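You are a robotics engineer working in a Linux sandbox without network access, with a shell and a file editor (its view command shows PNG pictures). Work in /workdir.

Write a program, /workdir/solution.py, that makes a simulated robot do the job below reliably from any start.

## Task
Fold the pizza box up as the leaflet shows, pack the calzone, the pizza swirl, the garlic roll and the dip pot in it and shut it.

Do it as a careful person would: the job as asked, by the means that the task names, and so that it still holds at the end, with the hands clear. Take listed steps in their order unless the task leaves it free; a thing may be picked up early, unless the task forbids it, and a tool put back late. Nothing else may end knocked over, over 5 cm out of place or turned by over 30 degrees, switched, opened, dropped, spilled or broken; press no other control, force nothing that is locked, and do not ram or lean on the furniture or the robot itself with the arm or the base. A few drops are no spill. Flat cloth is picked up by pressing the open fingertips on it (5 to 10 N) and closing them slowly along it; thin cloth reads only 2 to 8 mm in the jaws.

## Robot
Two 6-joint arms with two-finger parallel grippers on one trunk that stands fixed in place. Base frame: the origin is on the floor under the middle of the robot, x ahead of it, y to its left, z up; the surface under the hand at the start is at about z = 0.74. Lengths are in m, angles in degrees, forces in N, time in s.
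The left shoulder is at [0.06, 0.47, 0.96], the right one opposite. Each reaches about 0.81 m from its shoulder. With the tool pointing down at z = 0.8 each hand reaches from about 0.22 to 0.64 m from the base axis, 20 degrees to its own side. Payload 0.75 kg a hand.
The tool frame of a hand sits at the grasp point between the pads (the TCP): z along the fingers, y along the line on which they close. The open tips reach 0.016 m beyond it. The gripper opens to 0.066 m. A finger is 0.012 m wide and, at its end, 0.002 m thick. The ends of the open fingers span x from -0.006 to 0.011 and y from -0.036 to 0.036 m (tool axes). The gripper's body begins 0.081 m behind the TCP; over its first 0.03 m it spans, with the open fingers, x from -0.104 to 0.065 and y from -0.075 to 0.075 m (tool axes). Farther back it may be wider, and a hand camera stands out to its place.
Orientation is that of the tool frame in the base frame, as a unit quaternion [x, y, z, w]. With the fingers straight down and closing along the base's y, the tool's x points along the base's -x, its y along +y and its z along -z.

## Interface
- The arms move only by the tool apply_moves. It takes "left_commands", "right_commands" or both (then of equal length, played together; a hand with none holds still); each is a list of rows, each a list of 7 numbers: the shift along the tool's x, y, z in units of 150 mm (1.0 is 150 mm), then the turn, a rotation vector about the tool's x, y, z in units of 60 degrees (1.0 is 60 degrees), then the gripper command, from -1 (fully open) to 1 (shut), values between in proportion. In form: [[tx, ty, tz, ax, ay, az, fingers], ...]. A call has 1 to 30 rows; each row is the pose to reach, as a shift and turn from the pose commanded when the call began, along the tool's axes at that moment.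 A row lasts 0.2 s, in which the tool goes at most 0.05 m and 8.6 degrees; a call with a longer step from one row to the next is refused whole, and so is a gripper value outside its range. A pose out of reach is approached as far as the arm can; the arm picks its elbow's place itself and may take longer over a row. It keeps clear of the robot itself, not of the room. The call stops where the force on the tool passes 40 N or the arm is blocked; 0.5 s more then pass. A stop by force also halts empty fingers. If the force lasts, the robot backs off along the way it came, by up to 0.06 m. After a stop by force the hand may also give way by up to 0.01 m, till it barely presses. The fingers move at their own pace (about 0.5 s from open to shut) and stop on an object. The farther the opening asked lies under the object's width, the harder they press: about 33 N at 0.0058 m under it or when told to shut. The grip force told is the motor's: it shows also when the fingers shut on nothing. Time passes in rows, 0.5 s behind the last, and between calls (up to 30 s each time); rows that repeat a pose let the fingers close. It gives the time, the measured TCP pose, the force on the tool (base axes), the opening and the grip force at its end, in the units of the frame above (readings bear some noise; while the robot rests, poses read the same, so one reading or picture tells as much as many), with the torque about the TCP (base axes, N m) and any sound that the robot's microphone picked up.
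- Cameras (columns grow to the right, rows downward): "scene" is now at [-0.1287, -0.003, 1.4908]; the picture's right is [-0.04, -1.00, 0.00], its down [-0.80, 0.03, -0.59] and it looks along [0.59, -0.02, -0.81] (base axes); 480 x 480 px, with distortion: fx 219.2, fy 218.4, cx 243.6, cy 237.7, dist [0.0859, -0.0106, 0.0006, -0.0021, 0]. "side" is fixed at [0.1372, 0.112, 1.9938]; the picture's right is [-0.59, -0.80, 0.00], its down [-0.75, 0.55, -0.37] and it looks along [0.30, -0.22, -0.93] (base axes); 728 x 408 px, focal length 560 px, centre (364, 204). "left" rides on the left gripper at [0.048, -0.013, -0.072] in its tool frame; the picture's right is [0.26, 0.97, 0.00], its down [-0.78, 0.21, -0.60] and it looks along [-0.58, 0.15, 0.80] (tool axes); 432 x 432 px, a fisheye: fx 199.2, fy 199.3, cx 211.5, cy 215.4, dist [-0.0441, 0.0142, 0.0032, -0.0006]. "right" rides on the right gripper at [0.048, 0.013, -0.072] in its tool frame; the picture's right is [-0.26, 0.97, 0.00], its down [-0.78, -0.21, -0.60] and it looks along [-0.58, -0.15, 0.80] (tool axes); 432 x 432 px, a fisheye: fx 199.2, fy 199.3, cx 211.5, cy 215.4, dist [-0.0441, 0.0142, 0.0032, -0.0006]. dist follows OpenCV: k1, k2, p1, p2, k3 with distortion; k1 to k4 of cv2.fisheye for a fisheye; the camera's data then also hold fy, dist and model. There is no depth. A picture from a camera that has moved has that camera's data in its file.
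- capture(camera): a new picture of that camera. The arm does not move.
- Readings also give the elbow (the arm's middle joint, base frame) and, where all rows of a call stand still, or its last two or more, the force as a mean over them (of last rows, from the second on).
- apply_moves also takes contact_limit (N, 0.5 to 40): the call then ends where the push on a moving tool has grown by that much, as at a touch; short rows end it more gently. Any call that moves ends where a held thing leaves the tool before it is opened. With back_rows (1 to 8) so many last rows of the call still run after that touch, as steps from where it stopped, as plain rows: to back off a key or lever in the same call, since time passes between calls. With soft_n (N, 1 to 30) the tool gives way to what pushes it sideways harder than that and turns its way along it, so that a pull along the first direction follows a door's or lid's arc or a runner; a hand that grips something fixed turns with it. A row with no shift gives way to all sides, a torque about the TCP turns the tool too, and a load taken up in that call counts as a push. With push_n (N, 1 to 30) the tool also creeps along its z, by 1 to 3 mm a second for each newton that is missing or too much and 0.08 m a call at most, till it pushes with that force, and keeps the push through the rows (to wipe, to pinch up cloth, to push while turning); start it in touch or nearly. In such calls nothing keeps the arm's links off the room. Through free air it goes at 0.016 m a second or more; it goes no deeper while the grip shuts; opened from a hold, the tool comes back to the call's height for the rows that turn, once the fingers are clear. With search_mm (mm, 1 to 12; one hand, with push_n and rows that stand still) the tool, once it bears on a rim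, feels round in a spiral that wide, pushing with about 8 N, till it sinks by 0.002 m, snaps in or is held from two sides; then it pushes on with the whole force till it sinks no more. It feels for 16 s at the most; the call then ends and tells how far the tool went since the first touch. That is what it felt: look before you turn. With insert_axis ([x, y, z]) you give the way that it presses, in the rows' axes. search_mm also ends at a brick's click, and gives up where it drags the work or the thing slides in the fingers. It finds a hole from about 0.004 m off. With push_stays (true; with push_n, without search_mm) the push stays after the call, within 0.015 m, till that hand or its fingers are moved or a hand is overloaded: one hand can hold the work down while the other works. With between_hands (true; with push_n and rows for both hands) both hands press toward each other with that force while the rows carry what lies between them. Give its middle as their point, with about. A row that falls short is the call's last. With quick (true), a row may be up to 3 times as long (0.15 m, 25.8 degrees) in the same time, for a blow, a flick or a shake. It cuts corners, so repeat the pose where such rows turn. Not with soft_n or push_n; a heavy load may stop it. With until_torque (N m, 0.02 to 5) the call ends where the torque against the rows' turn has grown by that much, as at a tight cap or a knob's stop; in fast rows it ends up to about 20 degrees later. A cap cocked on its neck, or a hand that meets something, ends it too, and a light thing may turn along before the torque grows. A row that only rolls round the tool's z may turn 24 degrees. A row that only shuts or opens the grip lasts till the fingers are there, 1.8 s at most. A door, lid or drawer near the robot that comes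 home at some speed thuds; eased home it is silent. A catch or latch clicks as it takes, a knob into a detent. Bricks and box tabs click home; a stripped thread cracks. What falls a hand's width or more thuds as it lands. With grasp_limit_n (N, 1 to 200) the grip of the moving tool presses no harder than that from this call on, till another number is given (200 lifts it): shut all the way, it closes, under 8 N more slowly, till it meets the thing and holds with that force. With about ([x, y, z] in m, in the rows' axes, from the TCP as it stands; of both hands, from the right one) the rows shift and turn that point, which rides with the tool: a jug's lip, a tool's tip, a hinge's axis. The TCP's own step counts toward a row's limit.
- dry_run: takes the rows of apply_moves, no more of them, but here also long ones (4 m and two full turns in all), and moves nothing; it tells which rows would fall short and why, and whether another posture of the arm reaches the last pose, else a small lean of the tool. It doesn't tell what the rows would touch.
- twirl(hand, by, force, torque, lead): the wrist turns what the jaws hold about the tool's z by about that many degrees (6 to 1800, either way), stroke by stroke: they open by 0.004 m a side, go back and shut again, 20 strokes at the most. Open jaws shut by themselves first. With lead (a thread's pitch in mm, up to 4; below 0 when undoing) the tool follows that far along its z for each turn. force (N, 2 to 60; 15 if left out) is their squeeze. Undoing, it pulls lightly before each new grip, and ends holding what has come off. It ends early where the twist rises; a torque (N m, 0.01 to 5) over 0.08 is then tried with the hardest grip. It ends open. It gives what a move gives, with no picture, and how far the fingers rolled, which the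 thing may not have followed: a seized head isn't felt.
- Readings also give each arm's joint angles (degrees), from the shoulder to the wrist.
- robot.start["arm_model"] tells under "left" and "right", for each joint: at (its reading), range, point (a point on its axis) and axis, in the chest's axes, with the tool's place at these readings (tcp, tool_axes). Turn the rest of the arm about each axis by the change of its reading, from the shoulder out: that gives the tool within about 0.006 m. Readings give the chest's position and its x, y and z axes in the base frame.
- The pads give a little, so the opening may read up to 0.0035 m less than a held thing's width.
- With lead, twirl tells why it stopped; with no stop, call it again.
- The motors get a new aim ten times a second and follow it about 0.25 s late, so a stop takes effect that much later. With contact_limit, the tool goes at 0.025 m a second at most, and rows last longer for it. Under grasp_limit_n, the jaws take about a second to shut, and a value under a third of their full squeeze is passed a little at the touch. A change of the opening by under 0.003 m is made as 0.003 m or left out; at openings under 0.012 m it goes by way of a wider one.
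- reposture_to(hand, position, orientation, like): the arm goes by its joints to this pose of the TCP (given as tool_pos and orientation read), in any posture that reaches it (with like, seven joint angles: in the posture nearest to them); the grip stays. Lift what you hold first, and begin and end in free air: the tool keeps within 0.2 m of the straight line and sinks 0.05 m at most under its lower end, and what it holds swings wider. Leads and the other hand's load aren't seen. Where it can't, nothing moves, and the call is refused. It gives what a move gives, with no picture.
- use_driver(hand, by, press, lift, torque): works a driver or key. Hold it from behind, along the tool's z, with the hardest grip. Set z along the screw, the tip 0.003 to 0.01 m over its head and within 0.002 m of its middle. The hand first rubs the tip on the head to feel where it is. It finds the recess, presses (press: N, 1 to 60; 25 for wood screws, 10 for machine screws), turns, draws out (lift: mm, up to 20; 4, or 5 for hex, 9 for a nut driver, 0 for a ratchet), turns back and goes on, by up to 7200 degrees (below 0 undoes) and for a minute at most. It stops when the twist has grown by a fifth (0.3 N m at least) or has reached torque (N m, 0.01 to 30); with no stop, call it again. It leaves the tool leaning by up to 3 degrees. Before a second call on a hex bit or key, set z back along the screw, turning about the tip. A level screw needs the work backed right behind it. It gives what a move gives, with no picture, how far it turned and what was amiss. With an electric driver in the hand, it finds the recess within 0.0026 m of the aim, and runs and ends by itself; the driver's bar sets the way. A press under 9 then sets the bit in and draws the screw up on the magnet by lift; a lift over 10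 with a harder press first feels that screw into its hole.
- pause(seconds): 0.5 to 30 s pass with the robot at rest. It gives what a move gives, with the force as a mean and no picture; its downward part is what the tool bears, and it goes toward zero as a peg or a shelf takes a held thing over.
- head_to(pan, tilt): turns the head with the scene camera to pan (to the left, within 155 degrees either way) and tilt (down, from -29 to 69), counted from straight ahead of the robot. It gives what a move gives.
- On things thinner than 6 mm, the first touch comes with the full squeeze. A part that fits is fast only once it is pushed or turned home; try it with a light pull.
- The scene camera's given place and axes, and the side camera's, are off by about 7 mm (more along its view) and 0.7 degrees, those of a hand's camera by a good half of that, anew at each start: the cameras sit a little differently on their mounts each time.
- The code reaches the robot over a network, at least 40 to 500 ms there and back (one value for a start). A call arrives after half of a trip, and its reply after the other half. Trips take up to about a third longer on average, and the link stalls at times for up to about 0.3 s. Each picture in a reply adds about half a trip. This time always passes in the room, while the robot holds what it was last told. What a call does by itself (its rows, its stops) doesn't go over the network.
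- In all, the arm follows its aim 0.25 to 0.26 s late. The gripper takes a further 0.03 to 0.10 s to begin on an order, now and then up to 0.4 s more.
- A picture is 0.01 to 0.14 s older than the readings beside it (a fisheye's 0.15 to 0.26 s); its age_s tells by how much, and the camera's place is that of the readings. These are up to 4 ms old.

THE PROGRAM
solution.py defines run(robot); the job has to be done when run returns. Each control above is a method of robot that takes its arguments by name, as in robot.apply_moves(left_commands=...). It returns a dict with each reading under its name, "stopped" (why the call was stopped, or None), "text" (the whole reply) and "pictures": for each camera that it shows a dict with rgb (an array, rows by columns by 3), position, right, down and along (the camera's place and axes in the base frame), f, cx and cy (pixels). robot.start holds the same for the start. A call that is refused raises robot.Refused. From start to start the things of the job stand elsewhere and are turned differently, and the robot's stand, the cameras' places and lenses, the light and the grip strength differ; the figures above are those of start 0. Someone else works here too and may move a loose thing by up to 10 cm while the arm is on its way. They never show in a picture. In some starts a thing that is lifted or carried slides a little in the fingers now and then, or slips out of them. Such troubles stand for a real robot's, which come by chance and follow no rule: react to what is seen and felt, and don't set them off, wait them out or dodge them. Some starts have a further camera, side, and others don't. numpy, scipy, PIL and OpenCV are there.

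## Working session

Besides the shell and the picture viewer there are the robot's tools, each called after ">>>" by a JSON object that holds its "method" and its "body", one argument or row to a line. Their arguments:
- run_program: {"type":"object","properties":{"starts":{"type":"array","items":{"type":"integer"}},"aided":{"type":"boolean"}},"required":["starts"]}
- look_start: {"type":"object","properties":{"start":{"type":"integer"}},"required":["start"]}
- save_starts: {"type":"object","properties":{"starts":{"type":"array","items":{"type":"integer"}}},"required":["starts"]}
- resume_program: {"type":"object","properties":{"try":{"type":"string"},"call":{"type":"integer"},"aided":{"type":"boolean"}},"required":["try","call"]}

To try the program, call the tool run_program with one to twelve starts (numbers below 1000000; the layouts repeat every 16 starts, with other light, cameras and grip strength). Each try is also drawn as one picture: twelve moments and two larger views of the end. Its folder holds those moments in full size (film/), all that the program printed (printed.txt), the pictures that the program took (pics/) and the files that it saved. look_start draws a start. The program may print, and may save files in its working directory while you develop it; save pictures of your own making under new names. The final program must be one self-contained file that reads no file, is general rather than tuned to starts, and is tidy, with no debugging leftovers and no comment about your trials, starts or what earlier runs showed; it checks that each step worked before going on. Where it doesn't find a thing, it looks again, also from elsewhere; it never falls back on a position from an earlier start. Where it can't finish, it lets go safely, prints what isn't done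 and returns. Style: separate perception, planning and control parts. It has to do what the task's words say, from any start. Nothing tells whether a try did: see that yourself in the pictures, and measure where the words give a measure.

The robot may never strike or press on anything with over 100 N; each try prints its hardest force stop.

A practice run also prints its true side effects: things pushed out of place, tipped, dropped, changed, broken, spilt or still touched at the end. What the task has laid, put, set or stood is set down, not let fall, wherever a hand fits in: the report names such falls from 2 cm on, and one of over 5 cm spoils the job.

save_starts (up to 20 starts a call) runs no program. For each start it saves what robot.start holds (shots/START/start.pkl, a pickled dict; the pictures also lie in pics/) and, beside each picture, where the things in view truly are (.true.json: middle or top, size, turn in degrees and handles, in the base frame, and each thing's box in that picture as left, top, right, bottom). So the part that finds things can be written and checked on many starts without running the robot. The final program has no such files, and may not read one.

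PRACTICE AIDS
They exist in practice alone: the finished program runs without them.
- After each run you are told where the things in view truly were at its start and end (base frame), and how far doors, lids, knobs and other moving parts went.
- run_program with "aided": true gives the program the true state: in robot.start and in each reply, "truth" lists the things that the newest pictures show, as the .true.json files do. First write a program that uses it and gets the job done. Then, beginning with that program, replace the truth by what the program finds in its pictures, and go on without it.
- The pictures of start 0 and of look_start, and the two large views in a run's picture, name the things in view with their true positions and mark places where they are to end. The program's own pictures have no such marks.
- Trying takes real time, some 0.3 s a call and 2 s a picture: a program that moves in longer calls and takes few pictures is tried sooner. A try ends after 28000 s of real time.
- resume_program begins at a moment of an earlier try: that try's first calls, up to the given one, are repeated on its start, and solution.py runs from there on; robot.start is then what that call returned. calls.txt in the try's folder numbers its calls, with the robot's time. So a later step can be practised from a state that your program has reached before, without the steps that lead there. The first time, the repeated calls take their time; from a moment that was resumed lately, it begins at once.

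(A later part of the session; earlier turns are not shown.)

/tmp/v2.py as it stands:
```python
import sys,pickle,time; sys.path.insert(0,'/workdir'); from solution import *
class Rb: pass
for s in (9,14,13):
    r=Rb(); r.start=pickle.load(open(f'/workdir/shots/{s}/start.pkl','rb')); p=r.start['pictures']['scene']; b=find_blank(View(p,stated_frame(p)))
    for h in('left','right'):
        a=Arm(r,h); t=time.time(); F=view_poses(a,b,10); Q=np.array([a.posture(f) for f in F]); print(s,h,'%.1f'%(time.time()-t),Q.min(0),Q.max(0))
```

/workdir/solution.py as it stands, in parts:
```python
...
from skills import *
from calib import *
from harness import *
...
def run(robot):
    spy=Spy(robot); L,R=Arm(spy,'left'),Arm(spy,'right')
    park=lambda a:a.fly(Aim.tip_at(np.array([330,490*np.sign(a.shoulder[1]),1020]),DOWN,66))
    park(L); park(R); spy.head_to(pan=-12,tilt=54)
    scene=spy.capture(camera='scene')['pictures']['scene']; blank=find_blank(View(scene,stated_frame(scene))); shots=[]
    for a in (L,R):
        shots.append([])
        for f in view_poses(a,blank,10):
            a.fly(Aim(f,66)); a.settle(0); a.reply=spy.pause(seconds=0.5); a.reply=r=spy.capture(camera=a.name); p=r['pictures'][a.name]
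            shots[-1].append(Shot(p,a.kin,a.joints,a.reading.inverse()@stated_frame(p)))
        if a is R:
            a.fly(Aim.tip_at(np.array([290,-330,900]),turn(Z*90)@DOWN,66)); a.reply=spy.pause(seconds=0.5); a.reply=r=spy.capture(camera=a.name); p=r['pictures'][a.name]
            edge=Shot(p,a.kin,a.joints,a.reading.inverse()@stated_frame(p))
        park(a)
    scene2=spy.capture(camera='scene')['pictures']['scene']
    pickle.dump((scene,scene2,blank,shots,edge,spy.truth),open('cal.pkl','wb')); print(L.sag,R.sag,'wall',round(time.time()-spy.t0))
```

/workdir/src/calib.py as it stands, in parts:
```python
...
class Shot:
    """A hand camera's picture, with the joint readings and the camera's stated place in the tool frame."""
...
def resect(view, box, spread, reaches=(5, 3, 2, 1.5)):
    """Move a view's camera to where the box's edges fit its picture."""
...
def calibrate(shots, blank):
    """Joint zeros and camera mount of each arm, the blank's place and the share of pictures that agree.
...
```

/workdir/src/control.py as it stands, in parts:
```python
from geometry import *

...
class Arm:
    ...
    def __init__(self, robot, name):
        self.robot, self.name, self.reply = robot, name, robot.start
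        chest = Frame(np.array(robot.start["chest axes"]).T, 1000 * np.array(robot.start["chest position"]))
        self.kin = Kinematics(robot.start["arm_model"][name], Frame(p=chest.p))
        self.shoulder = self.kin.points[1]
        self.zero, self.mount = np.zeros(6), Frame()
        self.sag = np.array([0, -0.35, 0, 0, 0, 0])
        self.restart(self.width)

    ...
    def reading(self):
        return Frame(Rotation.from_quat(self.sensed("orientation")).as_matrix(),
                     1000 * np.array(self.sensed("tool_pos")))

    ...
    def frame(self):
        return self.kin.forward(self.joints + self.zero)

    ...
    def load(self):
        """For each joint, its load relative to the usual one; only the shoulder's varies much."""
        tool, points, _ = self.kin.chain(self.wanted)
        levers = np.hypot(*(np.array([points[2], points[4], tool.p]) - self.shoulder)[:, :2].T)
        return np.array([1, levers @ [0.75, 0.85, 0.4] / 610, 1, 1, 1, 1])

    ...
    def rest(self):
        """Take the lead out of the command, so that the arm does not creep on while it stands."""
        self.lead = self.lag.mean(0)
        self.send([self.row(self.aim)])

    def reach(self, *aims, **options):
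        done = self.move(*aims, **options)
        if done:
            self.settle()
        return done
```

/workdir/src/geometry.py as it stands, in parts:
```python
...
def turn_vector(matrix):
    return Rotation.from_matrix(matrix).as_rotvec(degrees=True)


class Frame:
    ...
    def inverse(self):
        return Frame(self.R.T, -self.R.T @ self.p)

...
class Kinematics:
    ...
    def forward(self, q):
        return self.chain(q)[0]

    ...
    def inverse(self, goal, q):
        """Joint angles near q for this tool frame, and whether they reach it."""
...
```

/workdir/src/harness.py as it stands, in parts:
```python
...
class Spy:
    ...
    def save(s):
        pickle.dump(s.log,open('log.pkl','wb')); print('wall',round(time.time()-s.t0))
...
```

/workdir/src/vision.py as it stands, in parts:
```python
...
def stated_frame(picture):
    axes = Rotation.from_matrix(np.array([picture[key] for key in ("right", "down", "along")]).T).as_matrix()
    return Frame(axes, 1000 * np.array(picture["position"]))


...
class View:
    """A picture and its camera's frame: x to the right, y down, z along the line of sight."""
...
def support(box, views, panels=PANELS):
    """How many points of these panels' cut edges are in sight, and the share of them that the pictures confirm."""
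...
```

>>> {"method": "run_program", "body": {
  "starts": [9,3,0,10,13,14],
  "aided": true
}}

```text
start 9: the program crashed; ended at 17 s after 7 calls; force stops 0; side effects: none; picture: runs/050_start9/film.png
truly, at the start (base frame, m): pizza box middle [0.403, -0.21, 0.741], turned 172.0 degrees; calzone middle [0.349, 0.12, 0.762], turned -84.0 degrees; pizza box inside top [0.403, -0.211, 0.743], turned 172.0 degrees; pizza swirl middle [0.429, 0.12, 0.76], turned -50.0 degrees; garlic roll middle [0.509, 0.121, 0.762], turned -90.0 degrees; dip pot middle [0.587, 0.122, 0.762], turned -80.0 degrees; cooling board middle [0.469, 0.121, 0.745], turned -90.0 degrees; folded class t-shirt middle [0.426, 0.323, 0.791], turned -90.0 degrees; pizza box right front ear middle [0.307, -0.072, 0.741], turned to -0.0 degrees (shut 90.0, open 0.0); folded class t-shirt middle [0.428, 0.33, 0.771], turned -89.0 degrees; pizza box right side middle [0.289, -0.193, 0.741], turned to 0.0 degrees (shut 90.0, open 0.0); pizza box inner wall middle [0.429, -0.036, 0.741], turned to 0.0 degrees (shut 90.0, open 0.0); folded class t-shirt middle [0.416, 0.324, 0.75], turned -91.0 degrees; pizza box wall top middle [0.425, -0.063, 0.741], turned to -0.0 degrees (shut 90.0, open 0.0); pizza box front wall middle [0.421, -0.09, 0.741], turned to -0.0 degrees (shut 90.0, open 0.0); pizza box right back ear middle [0.272, -0.312, 0.741], turned to 0.0 degrees (shut 90.0, open 0.0)
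truly, at the end (base frame, m): pizza box middle [0.403, -0.21, 0.741], turned 172.0 degrees; calzone middle [0.349, 0.12, 0.762], turned -84.0 degrees; pizza box inside top [0.403, -0.211, 0.743], turned 172.0 degrees; pizza swirl middle [0.429, 0.12, 0.76], turned -50.0 degrees; garlic roll middle [0.509, 0.121, 0.762], turned -90.0 degrees; dip pot middle [0.587, 0.122, 0.762], turned -80.0 degrees; pizza box wall top middle [0.425, -0.063, 0.741], turned to -0.0 degrees (shut 90.0, open 0.0); pizza box inner wall middle [0.429, -0.036, 0.741], turned to 0.0 degrees (shut 90.0, open 0.0); pizza box front wall middle [0.421, -0.09, 0.741], turned to -0.0 degrees (shut 90.0, open 0.0); pizza box left front ear middle [0.535, -0.105, 0.741], turned to -0.0 degrees (shut 90.0, open 0.0); pizza box right front ear middle [0.307, -0.072, 0.741], turned to -0.0 degrees (shut 90.0, open 0.0); cooling board middle [0.469, 0.121, 0.745], turned -90.0 degrees; pizza box left side middle [0.518, -0.226, 0.741], turned to 0.0 degrees (shut 90.0, open 0.0); pizza box right side middle [0.289, -0.193, 0.741], turned to 0.0 degrees (shut 90.0, open 0.0); pizza box lid middle [0.369, -0.443, 0.741], turned to 0.0 degrees (shut 90.0, open 0.0); pizza box lid flap middle [0.353, -0.553, 0.741], turned to 0.0 degrees (shut 90.0, open 0.0)
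truly, parts that move: pizza box right front ear turns from 90 (shut) to 0 (open) degrees: -0 at the start, -0 to -0 on the way, -0 at the end; pizza box right side turns from 90 (shut) to 0 (open) degrees: 0 at the start, 0 to 0 on the way, 0 at the end; pizza box inner wall turns from 90 (shut) to 0 (open) degrees: 0 at the start, 0 to 0 on the way, 0 at the end; pizza box wall top turns from 90 (shut) to 0 (open) degrees: -0 at the start, -0 to -0 on the way, -0 at the end; pizza box front wall turns from 90 (shut) to 0 (open) degrees: -0 at the start, -0 to -0 on the way, -0 at the end; pizza box right back ear turns from 90 (shut) to 0 (open) degrees: 0 at the start, 0 to 0 on the way, 0 at the end; pizza box left front ear turns from 90 (shut) to 0 (open) degrees: -0 at the start, -0 to -0 on the way, -0 at the end; pizza box lid turns from 90 (shut) to 0 (open) degrees: 0 at the start, 0 to 0 on the way, 0 at the end
Traceback (most recent call last):
  File "solution.py", line 31, in run
    shots[-1].append(Shot(p,a.kin,a.joints,a.reading.inverse()@stated_frame(p)))
                                  ^^^^^^^^
  File "/workdir/src/control.py", line 81, in joints
    return self.kin.inverse(self.reading, np.array(self.sensed("joint angles"))[Kinematics.JOINTS])[0]
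                            ^^^^^^^^^^^^
  File "/workdir/src/control.py", line 76, in reading
    return Frame(Rotation.from_quat(self.sensed("orientation")).as_matrix(),
                                    ~~~~~~~~~~~^^^^^^^^^^^^^^^
  File "/workdir/src/control.py", line 72, in sensed
    return self.reply[f"{self.name}_{key}"]
           ~~~~~~~~~~^^^^^^^^^^^^^^^^^^^^^^
KeyError: 'left_orientation'

start 3: the program crashed; ended at 20 s after 8 calls; force stops 0; side effects: none; picture: runs/050_start3/film.png
truly, at the start (base frame, m): pizza box middle [0.374, -0.164, 0.741], turned 170.0 degrees; calzone middle [0.332, 0.126, 0.762], turned -81.0 degrees; pizza box inside top [0.374, -0.166, 0.743], turned 170.0 degrees; pizza swirl middle [0.412, 0.13, 0.76], turned -47.0 degrees; garlic roll middle [0.492, 0.135, 0.762], turned -87.0 degrees; dip pot middle [0.57, 0.139, 0.762], turned -77.0 degrees; folded class t-shirt middle [0.426, 0.323, 0.791], turned -90.0 degrees; folded class t-shirt middle [0.428, 0.33, 0.771], turned -89.0 degrees; folded class t-shirt middle [0.416, 0.324, 0.75], turned -91.0 degrees; cooling board middle [0.452, 0.133, 0.745], turned -87.0 degrees; pizza box right side middle [0.26, -0.144, 0.741], turned to 0.0 degrees (shut 90.0, open 0.0); pizza box front wall middle [0.395, -0.045, 0.741], turned to -0.0 degrees (shut 90.0, open 0.0); pizza box right front ear middle [0.281, -0.024, 0.741], turned to -0.0 degrees (shut 90.0, open 0.0); pizza box wall top middle [0.399, -0.018, 0.741], turned to -0.0 degrees (shut 90.0, open 0.0); pizza box inner wall middle [0.404, 0.009, 0.741], turned to 0.0 degrees (shut 90.0, open 0.0); pizza box back wall middle [0.353, -0.283, 0.741], turned to -0.0 degrees (shut 90.0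, open 0.0)
truly, at the end (base frame, m): pizza box middle [0.374, -0.164, 0.741], turned 170.0 degrees; calzone middle [0.332, 0.126, 0.762], turned -81.0 degrees; pizza box inside top [0.374, -0.166, 0.743], turned 170.0 degrees; pizza swirl middle [0.412, 0.13, 0.76], turned -47.0 degrees; garlic roll middle [0.492, 0.135, 0.762], turned -87.0 degrees; dip pot middle [0.57, 0.139, 0.762], turned -77.0 degrees; pizza box front wall middle [0.395, -0.045, 0.741], turned to -0.0 degrees (shut 90.0, open 0.0); pizza box left side middle [0.488, -0.184, 0.741], turned to 0.0 degrees (shut 90.0, open 0.0); pizza box wall top middle [0.399, -0.018, 0.741], turned to -0.0 degrees (shut 90.0, open 0.0); pizza box left front ear middle [0.509, -0.063, 0.741], turned to -0.0 degrees (shut 90.0, open 0.0); pizza box inner wall middle [0.404, 0.009, 0.741], turned to 0.0 degrees (shut 90.0, open 0.0); pizza box right side middle [0.26, -0.144, 0.741], turned to 0.0 degrees (shut 90.0, open 0.0); pizza box right front ear middle [0.281, -0.024, 0.741], turned to -0.0 degrees (shut 90.0, open 0.0); pizza box back wall middle [0.353, -0.283, 0.741], turned to -0.0 degrees (shut 90.0, open 0.0); pizza box left back ear middle [0.467, -0.302, 0.741], turned to 0.0 degrees (shut 90.0, open 0.0); pizza box right back ear middle [0.24, -0.263, 0.741], turned to 0.0 degrees (shut 90.0, open 0.0)
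truly, parts that move: pizza box right side turns from 90 (shut) to 0 (open) degrees: 0 at the start, 0 to 0 on the way, 0 at the end; pizza box front wall turns from 90 (shut) to 0 (open) degrees: -0 at the start, -0 to -0 on the way, -0 at the end; pizza box right front ear turns from 90 (shut) to 0 (open) degrees: -0 at the start, -0 to -0 on the way, -0 at the end; pizza box wall top turns from 90 (shut) to 0 (open) degrees: -0 at the start, -0 to -0 on the way, -0 at the end; pizza box inner wall turns from 90 (shut) to 0 (open) degrees: 0 at the start, 0 to 0 on the way, 0 at the end; pizza box back wall turns from 90 (shut) to 0 (open) degrees: -0 at the start, -0 to -0 on the way, -0 at the end; pizza box right back ear turns from 90 (shut) to 0 (open) degrees: 0 at the start, 0 to 0 on the way, 0 at the end; pizza box lid flap turns from 90 (shut) to 0 (open) degrees: 0 at the start, 0 to 0 on the way, 0 at the end
Traceback (most recent call last):
  File "solution.py", line 31, in run
    shots[-1].append(Shot(p,a.kin,a.joints,a.reading.inverse()@stated_frame(p)))
                                  ^^^^^^^^
  File "/workdir/src/control.py", line 81, in joints
    return self.kin.inverse(self.reading, np.array(self.sensed("joint angles"))[Kinematics.JOINTS])[0]
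                            ^^^^^^^^^^^^
  File "/workdir/src/control.py", line 76, in reading
    return Frame(Rotation.from_quat(self.sensed("orientation")).as_matrix(),
                                    ~~~~~~~~~~~^^^^^^^^^^^^^^^
  File "/workdir/src/control.py", line 72, in sensed
    return self.reply[f"{self.name}_{key}"]
           ~~~~~~~~~~^^^^^^^^^^^^^^^^^^^^^^
KeyError: 'left_orientation'

start 0: the program crashed; ended at 38 s after 7 calls; force stops 0; side effects: none; picture: runs/050_start0/film.png
truly, at the start (base frame, m): pizza box middle [0.423, -0.202, 0.741], turned -170.0 degrees; calzone middle [0.406, 0.088, 0.762], turned -84.0 degrees; pizza box inside top [0.424, -0.204, 0.743], turned -170.0 degrees; pizza swirl middle [0.486, 0.088, 0.76], turned -50.0 degrees; garlic roll middle [0.566, 0.088, 0.762], turned -90.0 degrees; dip pot middle [0.644, 0.089, 0.762], turned -80.0 degrees; pizza box right side middle [0.309, -0.221, 0.741], turned to 0.0 degrees (shut 90.0, open 0.0); pizza box right back ear middle [0.33, -0.34, 0.741], turned to 0.0 degrees (shut 90.0, open 0.0); pizza box right front ear middle [0.289, -0.101, 0.741], turned to -0.0 degrees (shut 90.0, open 0.0); pizza box back wall middle [0.444, -0.321, 0.741], turned to -0.0 degrees (shut 90.0, open 0.0); pizza box front wall middle [0.403, -0.083, 0.741], turned to -0.0 degrees (shut 90.0, open 0.0); pizza box wall top middle [0.399, -0.056, 0.741], turned to -0.0 degrees (shut 90.0, open 0.0); pizza box left side middle [0.538, -0.183, 0.741], turned to 0.0 degrees (shut 90.0, open 0.0); pizza box inner wall middle [0.394, -0.03, 0.741], turned to 0.0 degrees (shut 90.0, open 0.0); pizza box left back ear middle [0.557, -0.302, 0.741], turned to 0.0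 degrees (shut 90.0, open 0.0); pizza box left front ear middle [0.517, -0.062, 0.741], turned to -0.0 degrees (shut 90.0, open 0.0)
truly, at the end (base frame, m): pizza box middle [0.423, -0.202, 0.741], turned -170.0 degrees; calzone middle [0.406, 0.088, 0.762], turned -84.0 degrees; pizza box inside top [0.424, -0.204, 0.743], turned -170.0 degrees; pizza swirl middle [0.486, 0.088, 0.76], turned -50.0 degrees; garlic roll middle [0.566, 0.088, 0.762], turned -90.0 degrees; dip pot middle [0.644, 0.089, 0.762], turned -80.0 degrees; cooling board middle [0.526, 0.088, 0.745], turned -90.0 degrees; pizza box inner wall middle [0.394, -0.03, 0.741], turned to 0.0 degrees (shut 90.0, open 0.0); pizza box wall top middle [0.399, -0.056, 0.741], turned to -0.0 degrees (shut 90.0, open 0.0); pizza box front wall middle [0.403, -0.083, 0.741], turned to -0.0 degrees (shut 90.0, open 0.0); pizza box left front ear middle [0.517, -0.062, 0.741], turned to -0.0 degrees (shut 90.0, open 0.0); folded class t-shirt middle [0.526, 0.273, 0.791], turned -90.0 degrees; folded class t-shirt middle [0.528, 0.28, 0.771], turned -89.0 degrees; folded class t-shirt middle [0.516, 0.274, 0.75], turned -91.0 degrees; pizza box right front ear middle [0.289, -0.101, 0.741], turned to -0.0 degrees (shut 90.0, open 0.0); pizza box right lid wing middle [0.359, -0.456, 0.741], turned to 0.0 degrees (shut 90.0, open 0.0)
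truly, parts that move: pizza box right side turns from 90 (shut) to 0 (open) degrees: 0 at the start, 0 to 0 on the way, 0 at the end; pizza box right back ear turns from 90 (shut) to 0 (open) degrees: 0 at the start, 0 to 0 on the way, 0 at the end; pizza box right front ear turns from 90 (shut) to 0 (open) degrees: -0 at the start, -0 to -0 on the way, -0 at the end; pizza box back wall turns from 90 (shut) to 0 (open) degrees: -0 at the start, -0 to -0 on the way, -0 at the end; pizza box front wall turns from 90 (shut) to 0 (open) degrees: -0 at the start, -0 to -0 on the way, -0 at the end; pizza box wall top turns from 90 (shut) to 0 (open) degrees: -0 at the start, -0 to -0 on the way, -0 at the end; pizza box left side turns from 90 (shut) to 0 (open) degrees: 0 at the start, 0 to 0 on the way, 0 at the end; pizza box inner wall turns from 90 (shut) to 0 (open) degrees: 0 at the start, 0 to 0 on the way, 0 at the end
Traceback (most recent call last):
  File "solution.py", line 31, in run
    shots[-1].append(Shot(p,a.kin,a.joints,a.reading.inverse()@stated_frame(p)))
                                  ^^^^^^^^
  File "/workdir/src/control.py", line 81, in joints
    return self.kin.inverse(self.reading, np.array(self.sensed("joint angles"))[Kinematics.JOINTS])[0]
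                            ^^^^^^^^^^^^
  File "/workdir/src/control.py", line 76, in reading
    return Frame(Rotation.from_quat(self.sensed("orientation")).as_matrix(),
                                    ~~~~~~~~~~~^^^^^^^^^^^^^^^
  File "/workdir/src/control.py", line 72, in sensed
    return self.reply[f"{self.name}_{key}"]
           ~~~~~~~~~~^^^^^^^^^^^^^^^^^^^^^^
KeyError: 'left_orientation'

start 10: the program crashed; ended at 19 s after 8 calls; force stops 0; side effects: none; picture: runs/050_start10/film.png
truly, at the start (base frame, m): pizza box middle [0.366, -0.258, 0.741], turned -176.0 degrees; calzone middle [0.264, 0.057, 0.762], turned -87.0 degrees; pizza box inside top [0.366, -0.259, 0.743], turned -176.0 degrees; pizza swirl middle [0.344, 0.053, 0.76], turned -53.0 degrees; garlic roll middle [0.424, 0.05, 0.762], turned -93.0 degrees; dip pot middle [0.501, 0.046, 0.762], turned -83.0 degrees; pizza box left side middle [0.482, -0.25, 0.741], turned to 0.0 degrees (shut 90.0, open 0.0); pizza box front wall middle [0.359, -0.137, 0.741], turned to -0.0 degrees (shut 90.0, open 0.0); cooling board middle [0.384, 0.052, 0.745], turned -93.0 degrees; pizza box right side middle [0.251, -0.265, 0.741], turned to 0.0 degrees (shut 90.0, open 0.0); pizza box back wall middle [0.374, -0.378, 0.741], turned to -0.0 degrees (shut 90.0, open 0.0); pizza box leaflet middle [0.614, -0.323, 0.873], turned -85.0 degrees; pizza box wall top middle [0.357, -0.11, 0.741], turned to -0.0 degrees (shut 90.0, open 0.0); pizza box inner wall middle [0.355, -0.083, 0.741], turned to 0.0 degrees (shut 90.0, open 0.0); pizza box left front ear middle [0.474, -0.128, 0.741], turned to -0.0 degrees (shut 90.0, open 0.0); pizza box right front ear middle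 [0.243, -0.143, 0.741], turned to -0.0 degrees (shut 90.0, open 0.0)
truly, at the end (base frame, m): pizza box middle [0.366, -0.258, 0.741], turned -176.0 degrees; calzone middle [0.264, 0.057, 0.762], turned -87.0 degrees; pizza box inside top [0.366, -0.259, 0.743], turned -176.0 degrees; pizza swirl middle [0.344, 0.053, 0.76], turned -53.0 degrees; garlic roll middle [0.424, 0.05, 0.762], turned -93.0 degrees; dip pot middle [0.501, 0.046, 0.762], turned -83.0 degrees; pizza box right front ear middle [0.243, -0.143, 0.741], turned to -0.0 degrees (shut 90.0, open 0.0); pizza box front wall middle [0.359, -0.137, 0.741], turned to -0.0 degrees (shut 90.0, open 0.0); pizza box wall top middle [0.357, -0.11, 0.741], turned to -0.0 degrees (shut 90.0, open 0.0); pizza box inner wall middle [0.355, -0.083, 0.741], turned to 0.0 degrees (shut 90.0, open 0.0); pizza box right side middle [0.251, -0.265, 0.741], turned to 0.0 degrees (shut 90.0, open 0.0); pizza box left front ear middle [0.474, -0.128, 0.741], turned to -0.0 degrees (shut 90.0, open 0.0); cooling board middle [0.384, 0.052, 0.745], turned -93.0 degrees; pizza box right back ear middle [0.258, -0.385, 0.741], turned to 0.0 degrees (shut 90.0, open 0.0); pizza box left side middle [0.482, -0.25, 0.741], turned to 0.0 degrees (shut 90.0, open 0.0); pizza box lid middle [0.381, -0.493, 0.741], turned to 0.0 degrees (shut 90.0, open 0.0)
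truly, parts that move: pizza box left side turns from 90 (shut) to 0 (open) degrees: 0 at the start, 0 to 0 on the way, 0 at the end; pizza box front wall turns from 90 (shut) to 0 (open) degrees: -0 at the start, -0 to -0 on the way, -0 at the end; pizza box right side turns from 90 (shut) to 0 (open) degrees: 0 at the start, 0 to 0 on the way, 0 at the end; pizza box back wall turns from 90 (shut) to 0 (open) degrees: -0 at the start, -0 to -0 on the way, -0 at the end; pizza box wall top turns from 90 (shut) to 0 (open) degrees: -0 at the start, -0 to -0 on the way, -0 at the end; pizza box inner wall turns from 90 (shut) to 0 (open) degrees: 0 at the start, 0 to 0 on the way, 0 at the end; pizza box left front ear turns from 90 (shut) to 0 (open) degrees: -0 at the start, -0 to -0 on the way, -0 at the end; pizza box right front ear turns from 90 (shut) to 0 (open) degrees: -0 at the start, -0 to -0 on the way, -0 at the end
Traceback (most recent call last):
  File "solution.py", line 31, in run
    shots[-1].append(Shot(p,a.kin,a.joints,a.reading.inverse()@stated_frame(p)))
                                  ^^^^^^^^
  File "/workdir/src/control.py", line 81, in joints
    return self.kin.inverse(self.reading, np.array(self.sensed("joint angles"))[Kinematics.JOINTS])[0]
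                            ^^^^^^^^^^^^
  File "/workdir/src/control.py", line 76, in reading
    return Frame(Rotation.from_quat(self.sensed("orientation")).as_matrix(),
                                    ~~~~~~~~~~~^^^^^^^^^^^^^^^
  File "/workdir/src/control.py", line 72, in sensed
    return self.reply[f"{self.name}_{key}"]
           ~~~~~~~~~~^^^^^^^^^^^^^^^^^^^^^^
KeyError: 'left_orientation'

start 13: the program crashed; ended at 20 s after 8 calls; force stops 0; side effects: none; picture: runs/050_start13/film.png
truly, at the start (base frame, m): pizza box middle [0.322, -0.173, 0.741], turned 175.0 degrees; calzone middle [0.228, 0.151, 0.762], turned -81.0 degrees; pizza box inside top [0.322, -0.175, 0.743], turned 175.0 degrees; pizza swirl middle [0.307, 0.155, 0.76], turned -47.0 degrees; garlic roll middle [0.387, 0.16, 0.762], turned -87.0 degrees; dip pot middle [0.465, 0.165, 0.762], turned -77.0 degrees; cooling board middle [0.347, 0.158, 0.745], turned -87.0 degrees; folded class t-shirt middle [0.376, 0.373, 0.791], turned -90.0 degrees; pizza box front wall middle [0.333, -0.053, 0.741], turned to -0.0 degrees (shut 90.0, open 0.0); pizza box wall top middle [0.336, -0.025, 0.741], turned to -0.0 degrees (shut 90.0, open 0.0); folded class t-shirt middle [0.378, 0.38, 0.771], turned -89.0 degrees; pizza box inner wall middle [0.338, 0.001, 0.741], turned to 0.0 degrees (shut 90.0, open 0.0); pizza box left side middle [0.437, -0.184, 0.741], turned to 0.0 degrees (shut 90.0, open 0.0); pizza box right side middle [0.207, -0.162, 0.741], turned to 0.0 degrees (shut 90.0, open 0.0); folded class t-shirt middle [0.366, 0.374, 0.75], turned -91.0 degrees; pizza box left front ear middle [0.448, -0.062, 0.741], turned to -0.0 degrees (shut 90.0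, open 0.0)
truly, at the end (base frame, m): pizza box middle [0.322, -0.173, 0.741], turned 175.0 degrees; calzone middle [0.228, 0.151, 0.762], turned -81.0 degrees; pizza box inside top [0.322, -0.175, 0.743], turned 175.0 degrees; pizza swirl middle [0.307, 0.155, 0.76], turned -47.0 degrees; garlic roll middle [0.387, 0.16, 0.762], turned -87.0 degrees; dip pot middle [0.465, 0.165, 0.762], turned -77.0 degrees; pizza box right side middle [0.207, -0.162, 0.741], turned to 0.0 degrees (shut 90.0, open 0.0); pizza box right front ear middle [0.218, -0.04, 0.741], turned to -0.0 degrees (shut 90.0, open 0.0); pizza box front wall middle [0.333, -0.053, 0.741], turned to -0.0 degrees (shut 90.0, open 0.0); pizza box wall top middle [0.336, -0.025, 0.741], turned to -0.0 degrees (shut 90.0, open 0.0); pizza box inner wall middle [0.338, 0.001, 0.741], turned to 0.0 degrees (shut 90.0, open 0.0); pizza box right back ear middle [0.196, -0.282, 0.741], turned to 0.0 degrees (shut 90.0, open 0.0); pizza box back wall middle [0.311, -0.293, 0.741], turned to -0.0 degrees (shut 90.0, open 0.0); pizza box left side middle [0.437, -0.184, 0.741], turned to 0.0 degrees (shut 90.0, open 0.0); pizza box left front ear middle [0.448, -0.062, 0.741], turned to -0.0 degrees (shut 90.0, open 0.0); pizza box lid flap middle [0.29, -0.519, 0.741], turned to 0.0 degrees (shut 90.0, open 0.0)
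truly, parts that move: pizza box front wall turns from 90 (shut) to 0 (open) degrees: -0 at the start, -0 to -0 on the way, -0 at the end; pizza box wall top turns from 90 (shut) to 0 (open) degrees: -0 at the start, -0 to -0 on the way, -0 at the end; pizza box inner wall turns from 90 (shut) to 0 (open) degrees: 0 at the start, 0 to 0 on the way, 0 at the end; pizza box left side turns from 90 (shut) to 0 (open) degrees: 0 at the start, 0 to 0 on the way, 0 at the end; pizza box right side turns from 90 (shut) to 0 (open) degrees: 0 at the start, 0 to 0 on the way, 0 at the end; pizza box left front ear turns from 90 (shut) to 0 (open) degrees: -0 at the start, -0 to -0 on the way, -0 at the end; pizza box right front ear turns from 90 (shut) to 0 (open) degrees: -0 at the start, -0 to -0 on the way, -0 at the end; pizza box lid flap turns from 90 (shut) to 0 (open) degrees: 0 at the start, 0 to 0 on the way, 0 at the end
Traceback (most recent call last):
  File "solution.py", line 31, in run
    shots[-1].append(Shot(p,a.kin,a.joints,a.reading.inverse()@stated_frame(p)))
                                  ^^^^^^^^
  File "/workdir/src/control.py", line 81, in joints
    return self.kin.inverse(self.reading, np.array(self.sensed("joint angles"))[Kinematics.JOINTS])[0]
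                            ^^^^^^^^^^^^
  File "/workdir/src/control.py", line 76, in reading
    return Frame(Rotation.from_quat(self.sensed("orientation")).as_matrix(),
                                    ~~~~~~~~~~~^^^^^^^^^^^^^^^
  File "/workdir/src/control.py", line 72, in sensed
    return self.reply[f"{self.name}_{key}"]
           ~~~~~~~~~~^^^^^^^^^^^^^^^^^^^^^^
KeyError: 'left_orientation'

start 14: the program crashed; ended at 19 s after 8 calls; force stops 0; side effects: none; picture: runs/050_start14/film.png
truly, at the start (base frame, m): pizza box middle [0.445, -0.104, 0.741], turned 144.0 degrees; calzone middle [0.39, 0.231, 0.762], turned -84.0 degrees; pizza box inside top [0.444, -0.105, 0.743], turned 144.0 degrees; pizza swirl middle [0.47, 0.231, 0.76], turned -50.0 degrees; garlic roll middle [0.55, 0.231, 0.762], turned -90.0 degrees; dip pot middle [0.628, 0.231, 0.762], turned -80.0 degrees; pizza box right side middle [0.351, -0.037, 0.741], turned to 0.0 degrees (shut 90.0, open 0.0); pizza box right back ear middle [0.282, -0.134, 0.741], turned to 0.0 degrees (shut 90.0, open 0.0); pizza box back wall middle [0.375, -0.202, 0.741], turned to -0.0 degrees (shut 90.0, open 0.0); pizza box right front ear middle [0.423, 0.063, 0.741], turned to -0.0 degrees (shut 90.0, open 0.0); pizza box right lid wing middle [0.22, -0.237, 0.741], turned to 0.0 degrees (shut 90.0, open 0.0); pizza box front wall middle [0.516, -0.006, 0.741], turned to -0.0 degrees (shut 90.0, open 0.0); pizza box lid middle [0.308, -0.296, 0.741], turned to -0.0 degrees (shut 90.0, open 0.0); pizza box left side middle [0.539, -0.171, 0.741], turned to 0.0 degrees (shut 90.0, open 0.0); pizza box left back ear middle [0.469, -0.269, 0.741], turned to 0.0 degrees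 (shut 90.0, open 0.0); pizza box wall top middle [0.532, 0.016, 0.741], turned to -0.0 degrees (shut 90.0, open 0.0)
truly, at the end (base frame, m): pizza box middle [0.445, -0.104, 0.741], turned 144.0 degrees; calzone middle [0.39, 0.231, 0.762], turned -84.0 degrees; pizza box inside top [0.444, -0.105, 0.743], turned 144.0 degrees; pizza swirl middle [0.47, 0.231, 0.76], turned -50.0 degrees; garlic roll middle [0.55, 0.231, 0.762], turned -90.0 degrees; dip pot middle [0.628, 0.231, 0.762], turned -80.0 degrees; pizza box back wall middle [0.375, -0.202, 0.741], turned to -0.0 degrees (shut 90.0, open 0.0); pizza box right back ear middle [0.282, -0.134, 0.741], turned to 0.0 degrees (shut 90.0, open 0.0); pizza box right side middle [0.351, -0.037, 0.741], turned to 0.0 degrees (shut 90.0, open 0.0); pizza box left back ear middle [0.469, -0.269, 0.741], turned to 0.0 degrees (shut 90.0, open 0.0); pizza box left side middle [0.539, -0.171, 0.741], turned to 0.0 degrees (shut 90.0, open 0.0); pizza box lid middle [0.308, -0.296, 0.741], turned to -0.0 degrees (shut 90.0, open 0.0); pizza box right lid wing middle [0.22, -0.237, 0.741], turned to 0.0 degrees (shut 90.0, open 0.0); pizza box front wall middle [0.516, -0.006, 0.741], turned to -0.0 degrees (shut 90.0, open 0.0); pizza box right front ear middle [0.423, 0.063, 0.741], turned to -0.0 degrees (shut 90.0, open 0.0); pizza box left lid wing middle [0.392, -0.36, 0.741], turned to 0.0 degrees (shut 90.0, open 0.0)
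truly, parts that move: pizza box right side turns from 90 (shut) to 0 (open) degrees: 0 at the start, 0 to 0 on the way, 0 at the end; pizza box right back ear turns from 90 (shut) to 0 (open) degrees: 0 at the start, 0 to 0 on the way, 0 at the end; pizza box back wall turns from 90 (shut) to 0 (open) degrees: -0 at the start, -0 to -0 on the way, -0 at the end; pizza box right front ear turns from 90 (shut) to 0 (open) degrees: -0 at the start, -0 to -0 on the way, -0 at the end; pizza box right lid wing turns from 90 (shut) to 0 (open) degrees: 0 at the start, 0 to 0 on the way, 0 at the end; pizza box front wall turns from 90 (shut) to 0 (open) degrees: -0 at the start, -0 to -0 on the way, -0 at the end; pizza box lid turns from 90 (shut) to 0 (open) degrees: -0 at the start, -0 to -0 on the way, -0 at the end; pizza box left side turns from 90 (shut) to 0 (open) degrees: 0 at the start, 0 to 0 on the way, 0 at the end
Traceback (most recent call last):
  File "solution.py", line 31, in run
    shots[-1].append(Shot(p,a.kin,a.joints,a.reading.inverse()@stated_frame(p)))
                                  ^^^^^^^^
  File "/workdir/src/control.py", line 81, in joints
    return self.kin.inverse(self.reading, np.array(self.sensed("joint angles"))[Kinematics.JOINTS])[0]
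                            ^^^^^^^^^^^^
  File "/workdir/src/control.py", line 76, in reading
    return Frame(Rotation.from_quat(self.sensed("orientation")).as_matrix(),
                                    ~~~~~~~~~~~^^^^^^^^^^^^^^^
  File "/workdir/src/control.py", line 72, in sensed
    return self.reply[f"{self.name}_{key}"]
           ~~~~~~~~~~^^^^^^^^^^^^^^^^^^^^^^
KeyError: 'left_orientation'
```

```bash
cd /workdir; python3 - <<'E'
s=open('src/control.py').read()
s=s.replace("from geometry import *","from calib import *")
s=s.replace("""        self.sag = np.array([0, -0.35""","""        self.seat = self.reading.inverse() @ stated_frame(robot.start["pictures"][name])
        self.sag = np.array([0, -0.35""")
s=s.replace("""    def reach(self""","""    def shoot(self):
        \"\"\"A picture from the hand's camera, taken at rest.\"\"\"
        self.reply = self.robot.pause(seconds=0.5)
        picture = self.robot.capture(camera=self.name)["pictures"][self.name]
        return Shot(picture, self.kin, self.kin.inverse(stated_frame(picture) @ self.seat.inverse(), self.joints)[0], self.seat)

    def view(self):
        shot = self.shoot()
        return View(shot.picture, shot.frame(self.zero, self.mount))

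    def reach(self""")
open('src/control.py','w').write(s)
s=open('solution.py').read()
s=s.replace("""a.reply=spy.pause(seconds=0.5); a.reply=r=spy.capture(camera=a.name); p=r['pictures'][a.name]
            shots[-1].append(Shot(p,a.kin,a.joints,a.reading.inverse()@stated_frame(p)))""","shots[-1].append(a.shoot())")
s=s.replace("""a.reply=spy.pause(seconds=0.5); a.reply=r=spy.capture(camera=a.name); p=r['pictures'][a.name]
            edge=Shot(p,a.kin,a.joints,a.reading.inverse()@stated_frame(p))""","edge=a.shoot()")
open('solution.py','w').write(s)
E
python3 /tmp/v2.py | head -1; grep -n shoot solution.py
```

```text
9 left 0.5 [  47.4   11.9   56.2  -27.2   19.2 -157. ] [ 81.3  52.4 109.9  56.6  73.4 133.4]
30:            a.fly(Aim(f,66)); a.settle(0); shots[-1].append(a.shoot())
32:            a.fly(Aim.tip_at(np.array([290,-330,900]),turn(Z*90)@DOWN,66)); edge=a.shoot()
```

>>> {"method": "run_program", "body": {
  "starts": [9],
  "aided": true
}}

```text
start 9: the program ran to its end; ended at 125 s after 71 calls; force stops 0; side effects: none; picture: runs/051_start9/film.png
truly, at the start (base frame, m): pizza box middle [0.403, -0.21, 0.741], turned 172.0 degrees; calzone middle [0.349, 0.12, 0.762], turned -84.0 degrees; pizza box inside top [0.403, -0.211, 0.743], turned 172.0 degrees; pizza swirl middle [0.429, 0.12, 0.76], turned -50.0 degrees; garlic roll middle [0.509, 0.121, 0.762], turned -90.0 degrees; dip pot middle [0.587, 0.122, 0.762], turned -80.0 degrees; cooling board middle [0.469, 0.121, 0.745], turned -90.0 degrees; folded class t-shirt middle [0.426, 0.323, 0.791], turned -90.0 degrees; pizza box right front ear middle [0.307, -0.072, 0.741], turned to -0.0 degrees (shut 90.0, open 0.0); folded class t-shirt middle [0.428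, 0.33, 0.771], turned -89.0 degrees; pizza box right side middle [0.289, -0.193, 0.741], turned to 0.0 degrees (shut 90.0, open 0.0); pizza box inner wall middle [0.429, -0.036, 0.741], turned to 0.0 degrees (shut 90.0, open 0.0); folded class t-shirt middle [0.416, 0.324, 0.75], turned -91.0 degrees; pizza box wall top middle [0.425, -0.063, 0.741], turned to -0.0 degrees (shut 90.0, open 0.0); pizza box front wall middle [0.421, -0.09, 0.741], turned to -0.0 degrees (shut 90.0, open 0.0); pizza box right back ear middle [0.272, -0.312, 0.741], turned to 0.0 degrees (shut 90.0, open 0.0)
truly, at the end (base frame, m): pizza box middle [0.403, -0.21, 0.741], turned 172.0 degrees; calzone middle [0.349, 0.12, 0.762], turned -84.0 degrees; pizza box inside top [0.403, -0.211, 0.743], turned 172.0 degrees; pizza swirl middle [0.429, 0.12, 0.76], turned -50.0 degrees; garlic roll middle [0.509, 0.121, 0.762], turned -90.0 degrees; dip pot middle [0.587, 0.122, 0.762], turned -80.0 degrees; pizza box lid middle [0.369, -0.443, 0.741], turned to 0.0 degrees (shut 90.0, open 0.0); pizza box lid flap middle [0.353, -0.553, 0.741], turned to 0.0 degrees (shut 90.0, open 0.0); pizza box right lid wing middle [0.264, -0.431, 0.741], turned to 0.0 degrees (shut 90.0, open 0.0); folded class t-shirt middle [0.426, 0.323, 0.791], turned -90.0 degrees; folded class t-shirt middle [0.428, 0.33, 0.771], turned -89.0 degrees; pizza box left lid wing middle [0.474, -0.462, 0.741], turned to 0.0 degrees (shut 90.0, open 0.0); pizza box back wall middle [0.386, -0.329, 0.741], turned to -0.0 degrees (shut 90.0, open 0.0); folded class t-shirt middle [0.416, 0.324, 0.75], turned -91.0 degrees; pizza box right back ear middle [0.272, -0.312, 0.741], turned to 0.0 degrees (shut 90.0, open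 0.0); pizza box left back ear middle [0.5, -0.345, 0.741], turned to 0.0 degrees (shut 90.0, open 0.0)
truly, parts that move: pizza box right front ear turns from 90 (shut) to 0 (open) degrees: -0 at the start, -0 to -0 on the way, -0 at the end; pizza box right side turns from 90 (shut) to 0 (open) degrees: 0 at the start, 0 to 0 on the way, 0 at the end; pizza box inner wall turns from 90 (shut) to 0 (open) degrees: 0 at the start, 0 to 0 on the way, 0 at the end; pizza box wall top turns from 90 (shut) to 0 (open) degrees: -0 at the start, -0 to -0 on the way, -0 at the end; pizza box front wall turns from 90 (shut) to 0 (open) degrees: -0 at the start, -0 to -0 on the way, -0 at the end; pizza box right back ear turns from 90 (shut) to 0 (open) degrees: 0 at the start, 0 to 0 on the way, 0 at the end; pizza box left front ear turns from 90 (shut) to 0 (open) degrees: -0 at the start, -0 to -0 on the way, -0 at the end; pizza box lid turns from 90 (shut) to 0 (open) degrees: 0 at the start, 0 to 0 on the way, 0 at the end
[-0.2 -0.4 -0.1  0.8 -0.  -0.6] [ 0.1 -0.1 -0.1 -0.5 -0.1  0.3] wall 46
```

```bash
cd /workdir; cat > /tmp/v3.py <<'E'
import sys,pickle,time; sys.path.insert(0,'/workdir/src')
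from calib import *
np.set_printoptions(precision=2,suppress=True,linewidth=200)
for run in sys.argv[1:]:
    scene,scene2,blank,shots,edge,truth=pickle.load(open(f'/workdir/runs/{run}/cal.pkl','rb'))
    t0=time.time(); cal,b,ok=calibrate(shots,blank); t=truth['pizza box']
    print(run,'%.1fs'%(time.time()-t0),'agree',ok,'box err',b.frame.p[:2]-1000*np.array(t['centre'][:2]),'%.2f'%((b.yaw-t['yaw'])%360-180))
    for (z,m),ss in zip(cal,shots):
        E=[];S=[]
        for s in ss:
            v=View(s.picture,s.frame(z,m)); S.append(support(b,[v])[1]); f=v.frame; resect(v,b,[10]*3+[3]*3,(2,1.5)); tip=s.kin.forward(s.joints+z)([0,0,16]); E.append((v.frame@f.inverse())(tip)-tip)
        print('  zero',z,'mount',(s.seat.R@m.p).round(1),turn_vector(m.R),'tip rms',np.sqrt(np.mean(np.square(E),0)).round(1),'support %.2f..%.2f'%(min(S),np.median(S)))
    pickle.dump((cal,b),open(f'/workdir/runs/{run}/fit.pkl','wb'))
E
python3 /tmp/v3.py 051_start9
```

```text
051_start9 3.3s agree 1.0 box err [-1.4   1.89] -0.03
  zero [-0.5  -0.06  0.26  0.82  0.65  1.42] mount [ 6.9  0.3 -6. ] [-0.29  0.39  0.26] tip rms [1.  0.6 1.6] support 0.91..0.98
  zero [-0.28 -0.37  0.67  1.74 -0.64 -4.28] mount [-8.8 -5.1  6.3] [0.1  0.25 0.16] tip rms [1.1 1.6 0.9] support 0.95..0.99
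```

```bash
cd /workdir; python3 - <<'E'
import sys,pickle; sys.path.insert(0,'/workdir/src')
from calib import *
from PIL import Image
scene,scene2,blank,shots,edge,truth=pickle.load(open('runs/051_start9/cal.pkl','rb'))
print({k:v for k,v in truth.items() if 'leaf' in k})
ims=[scene2['rgb'][24:456,24:456],edge.picture['rgb'],shots[0][2].picture['rgb'],shots[0][7].picture['rgb'],shots[1][2].picture['rgb'],shots[1][5].picture['rgb']]
Image.fromarray(np.vstack([np.hstack(ims[:3]),np.hstack(ims[3:])])).save('/tmp/m.png')
import json,glob
for s in range(16):
    for f in glob.glob(f'shots/{s}/pics/*.true.json'):
        T=json.load(open(f)); T=T if isinstance(T,list) else T['things']; t=[x for x in T if 'leaflet' in x['name']]
        if t: print(s,t[0]['centre'],t[0].get('size'),t[0]['yaw'],t[0].get('tilt'),t[0].get('foot_top_z')); break
E
```

```text
{}
8 [0.599, -0.313, 0.873] [0.42, 0.193, 0.265] -93.0 0 [0.74, 1.005]
10 [0.614, -0.323, 0.873] [0.42, 0.193, 0.265] -85.0 0 [0.74, 1.005]
```

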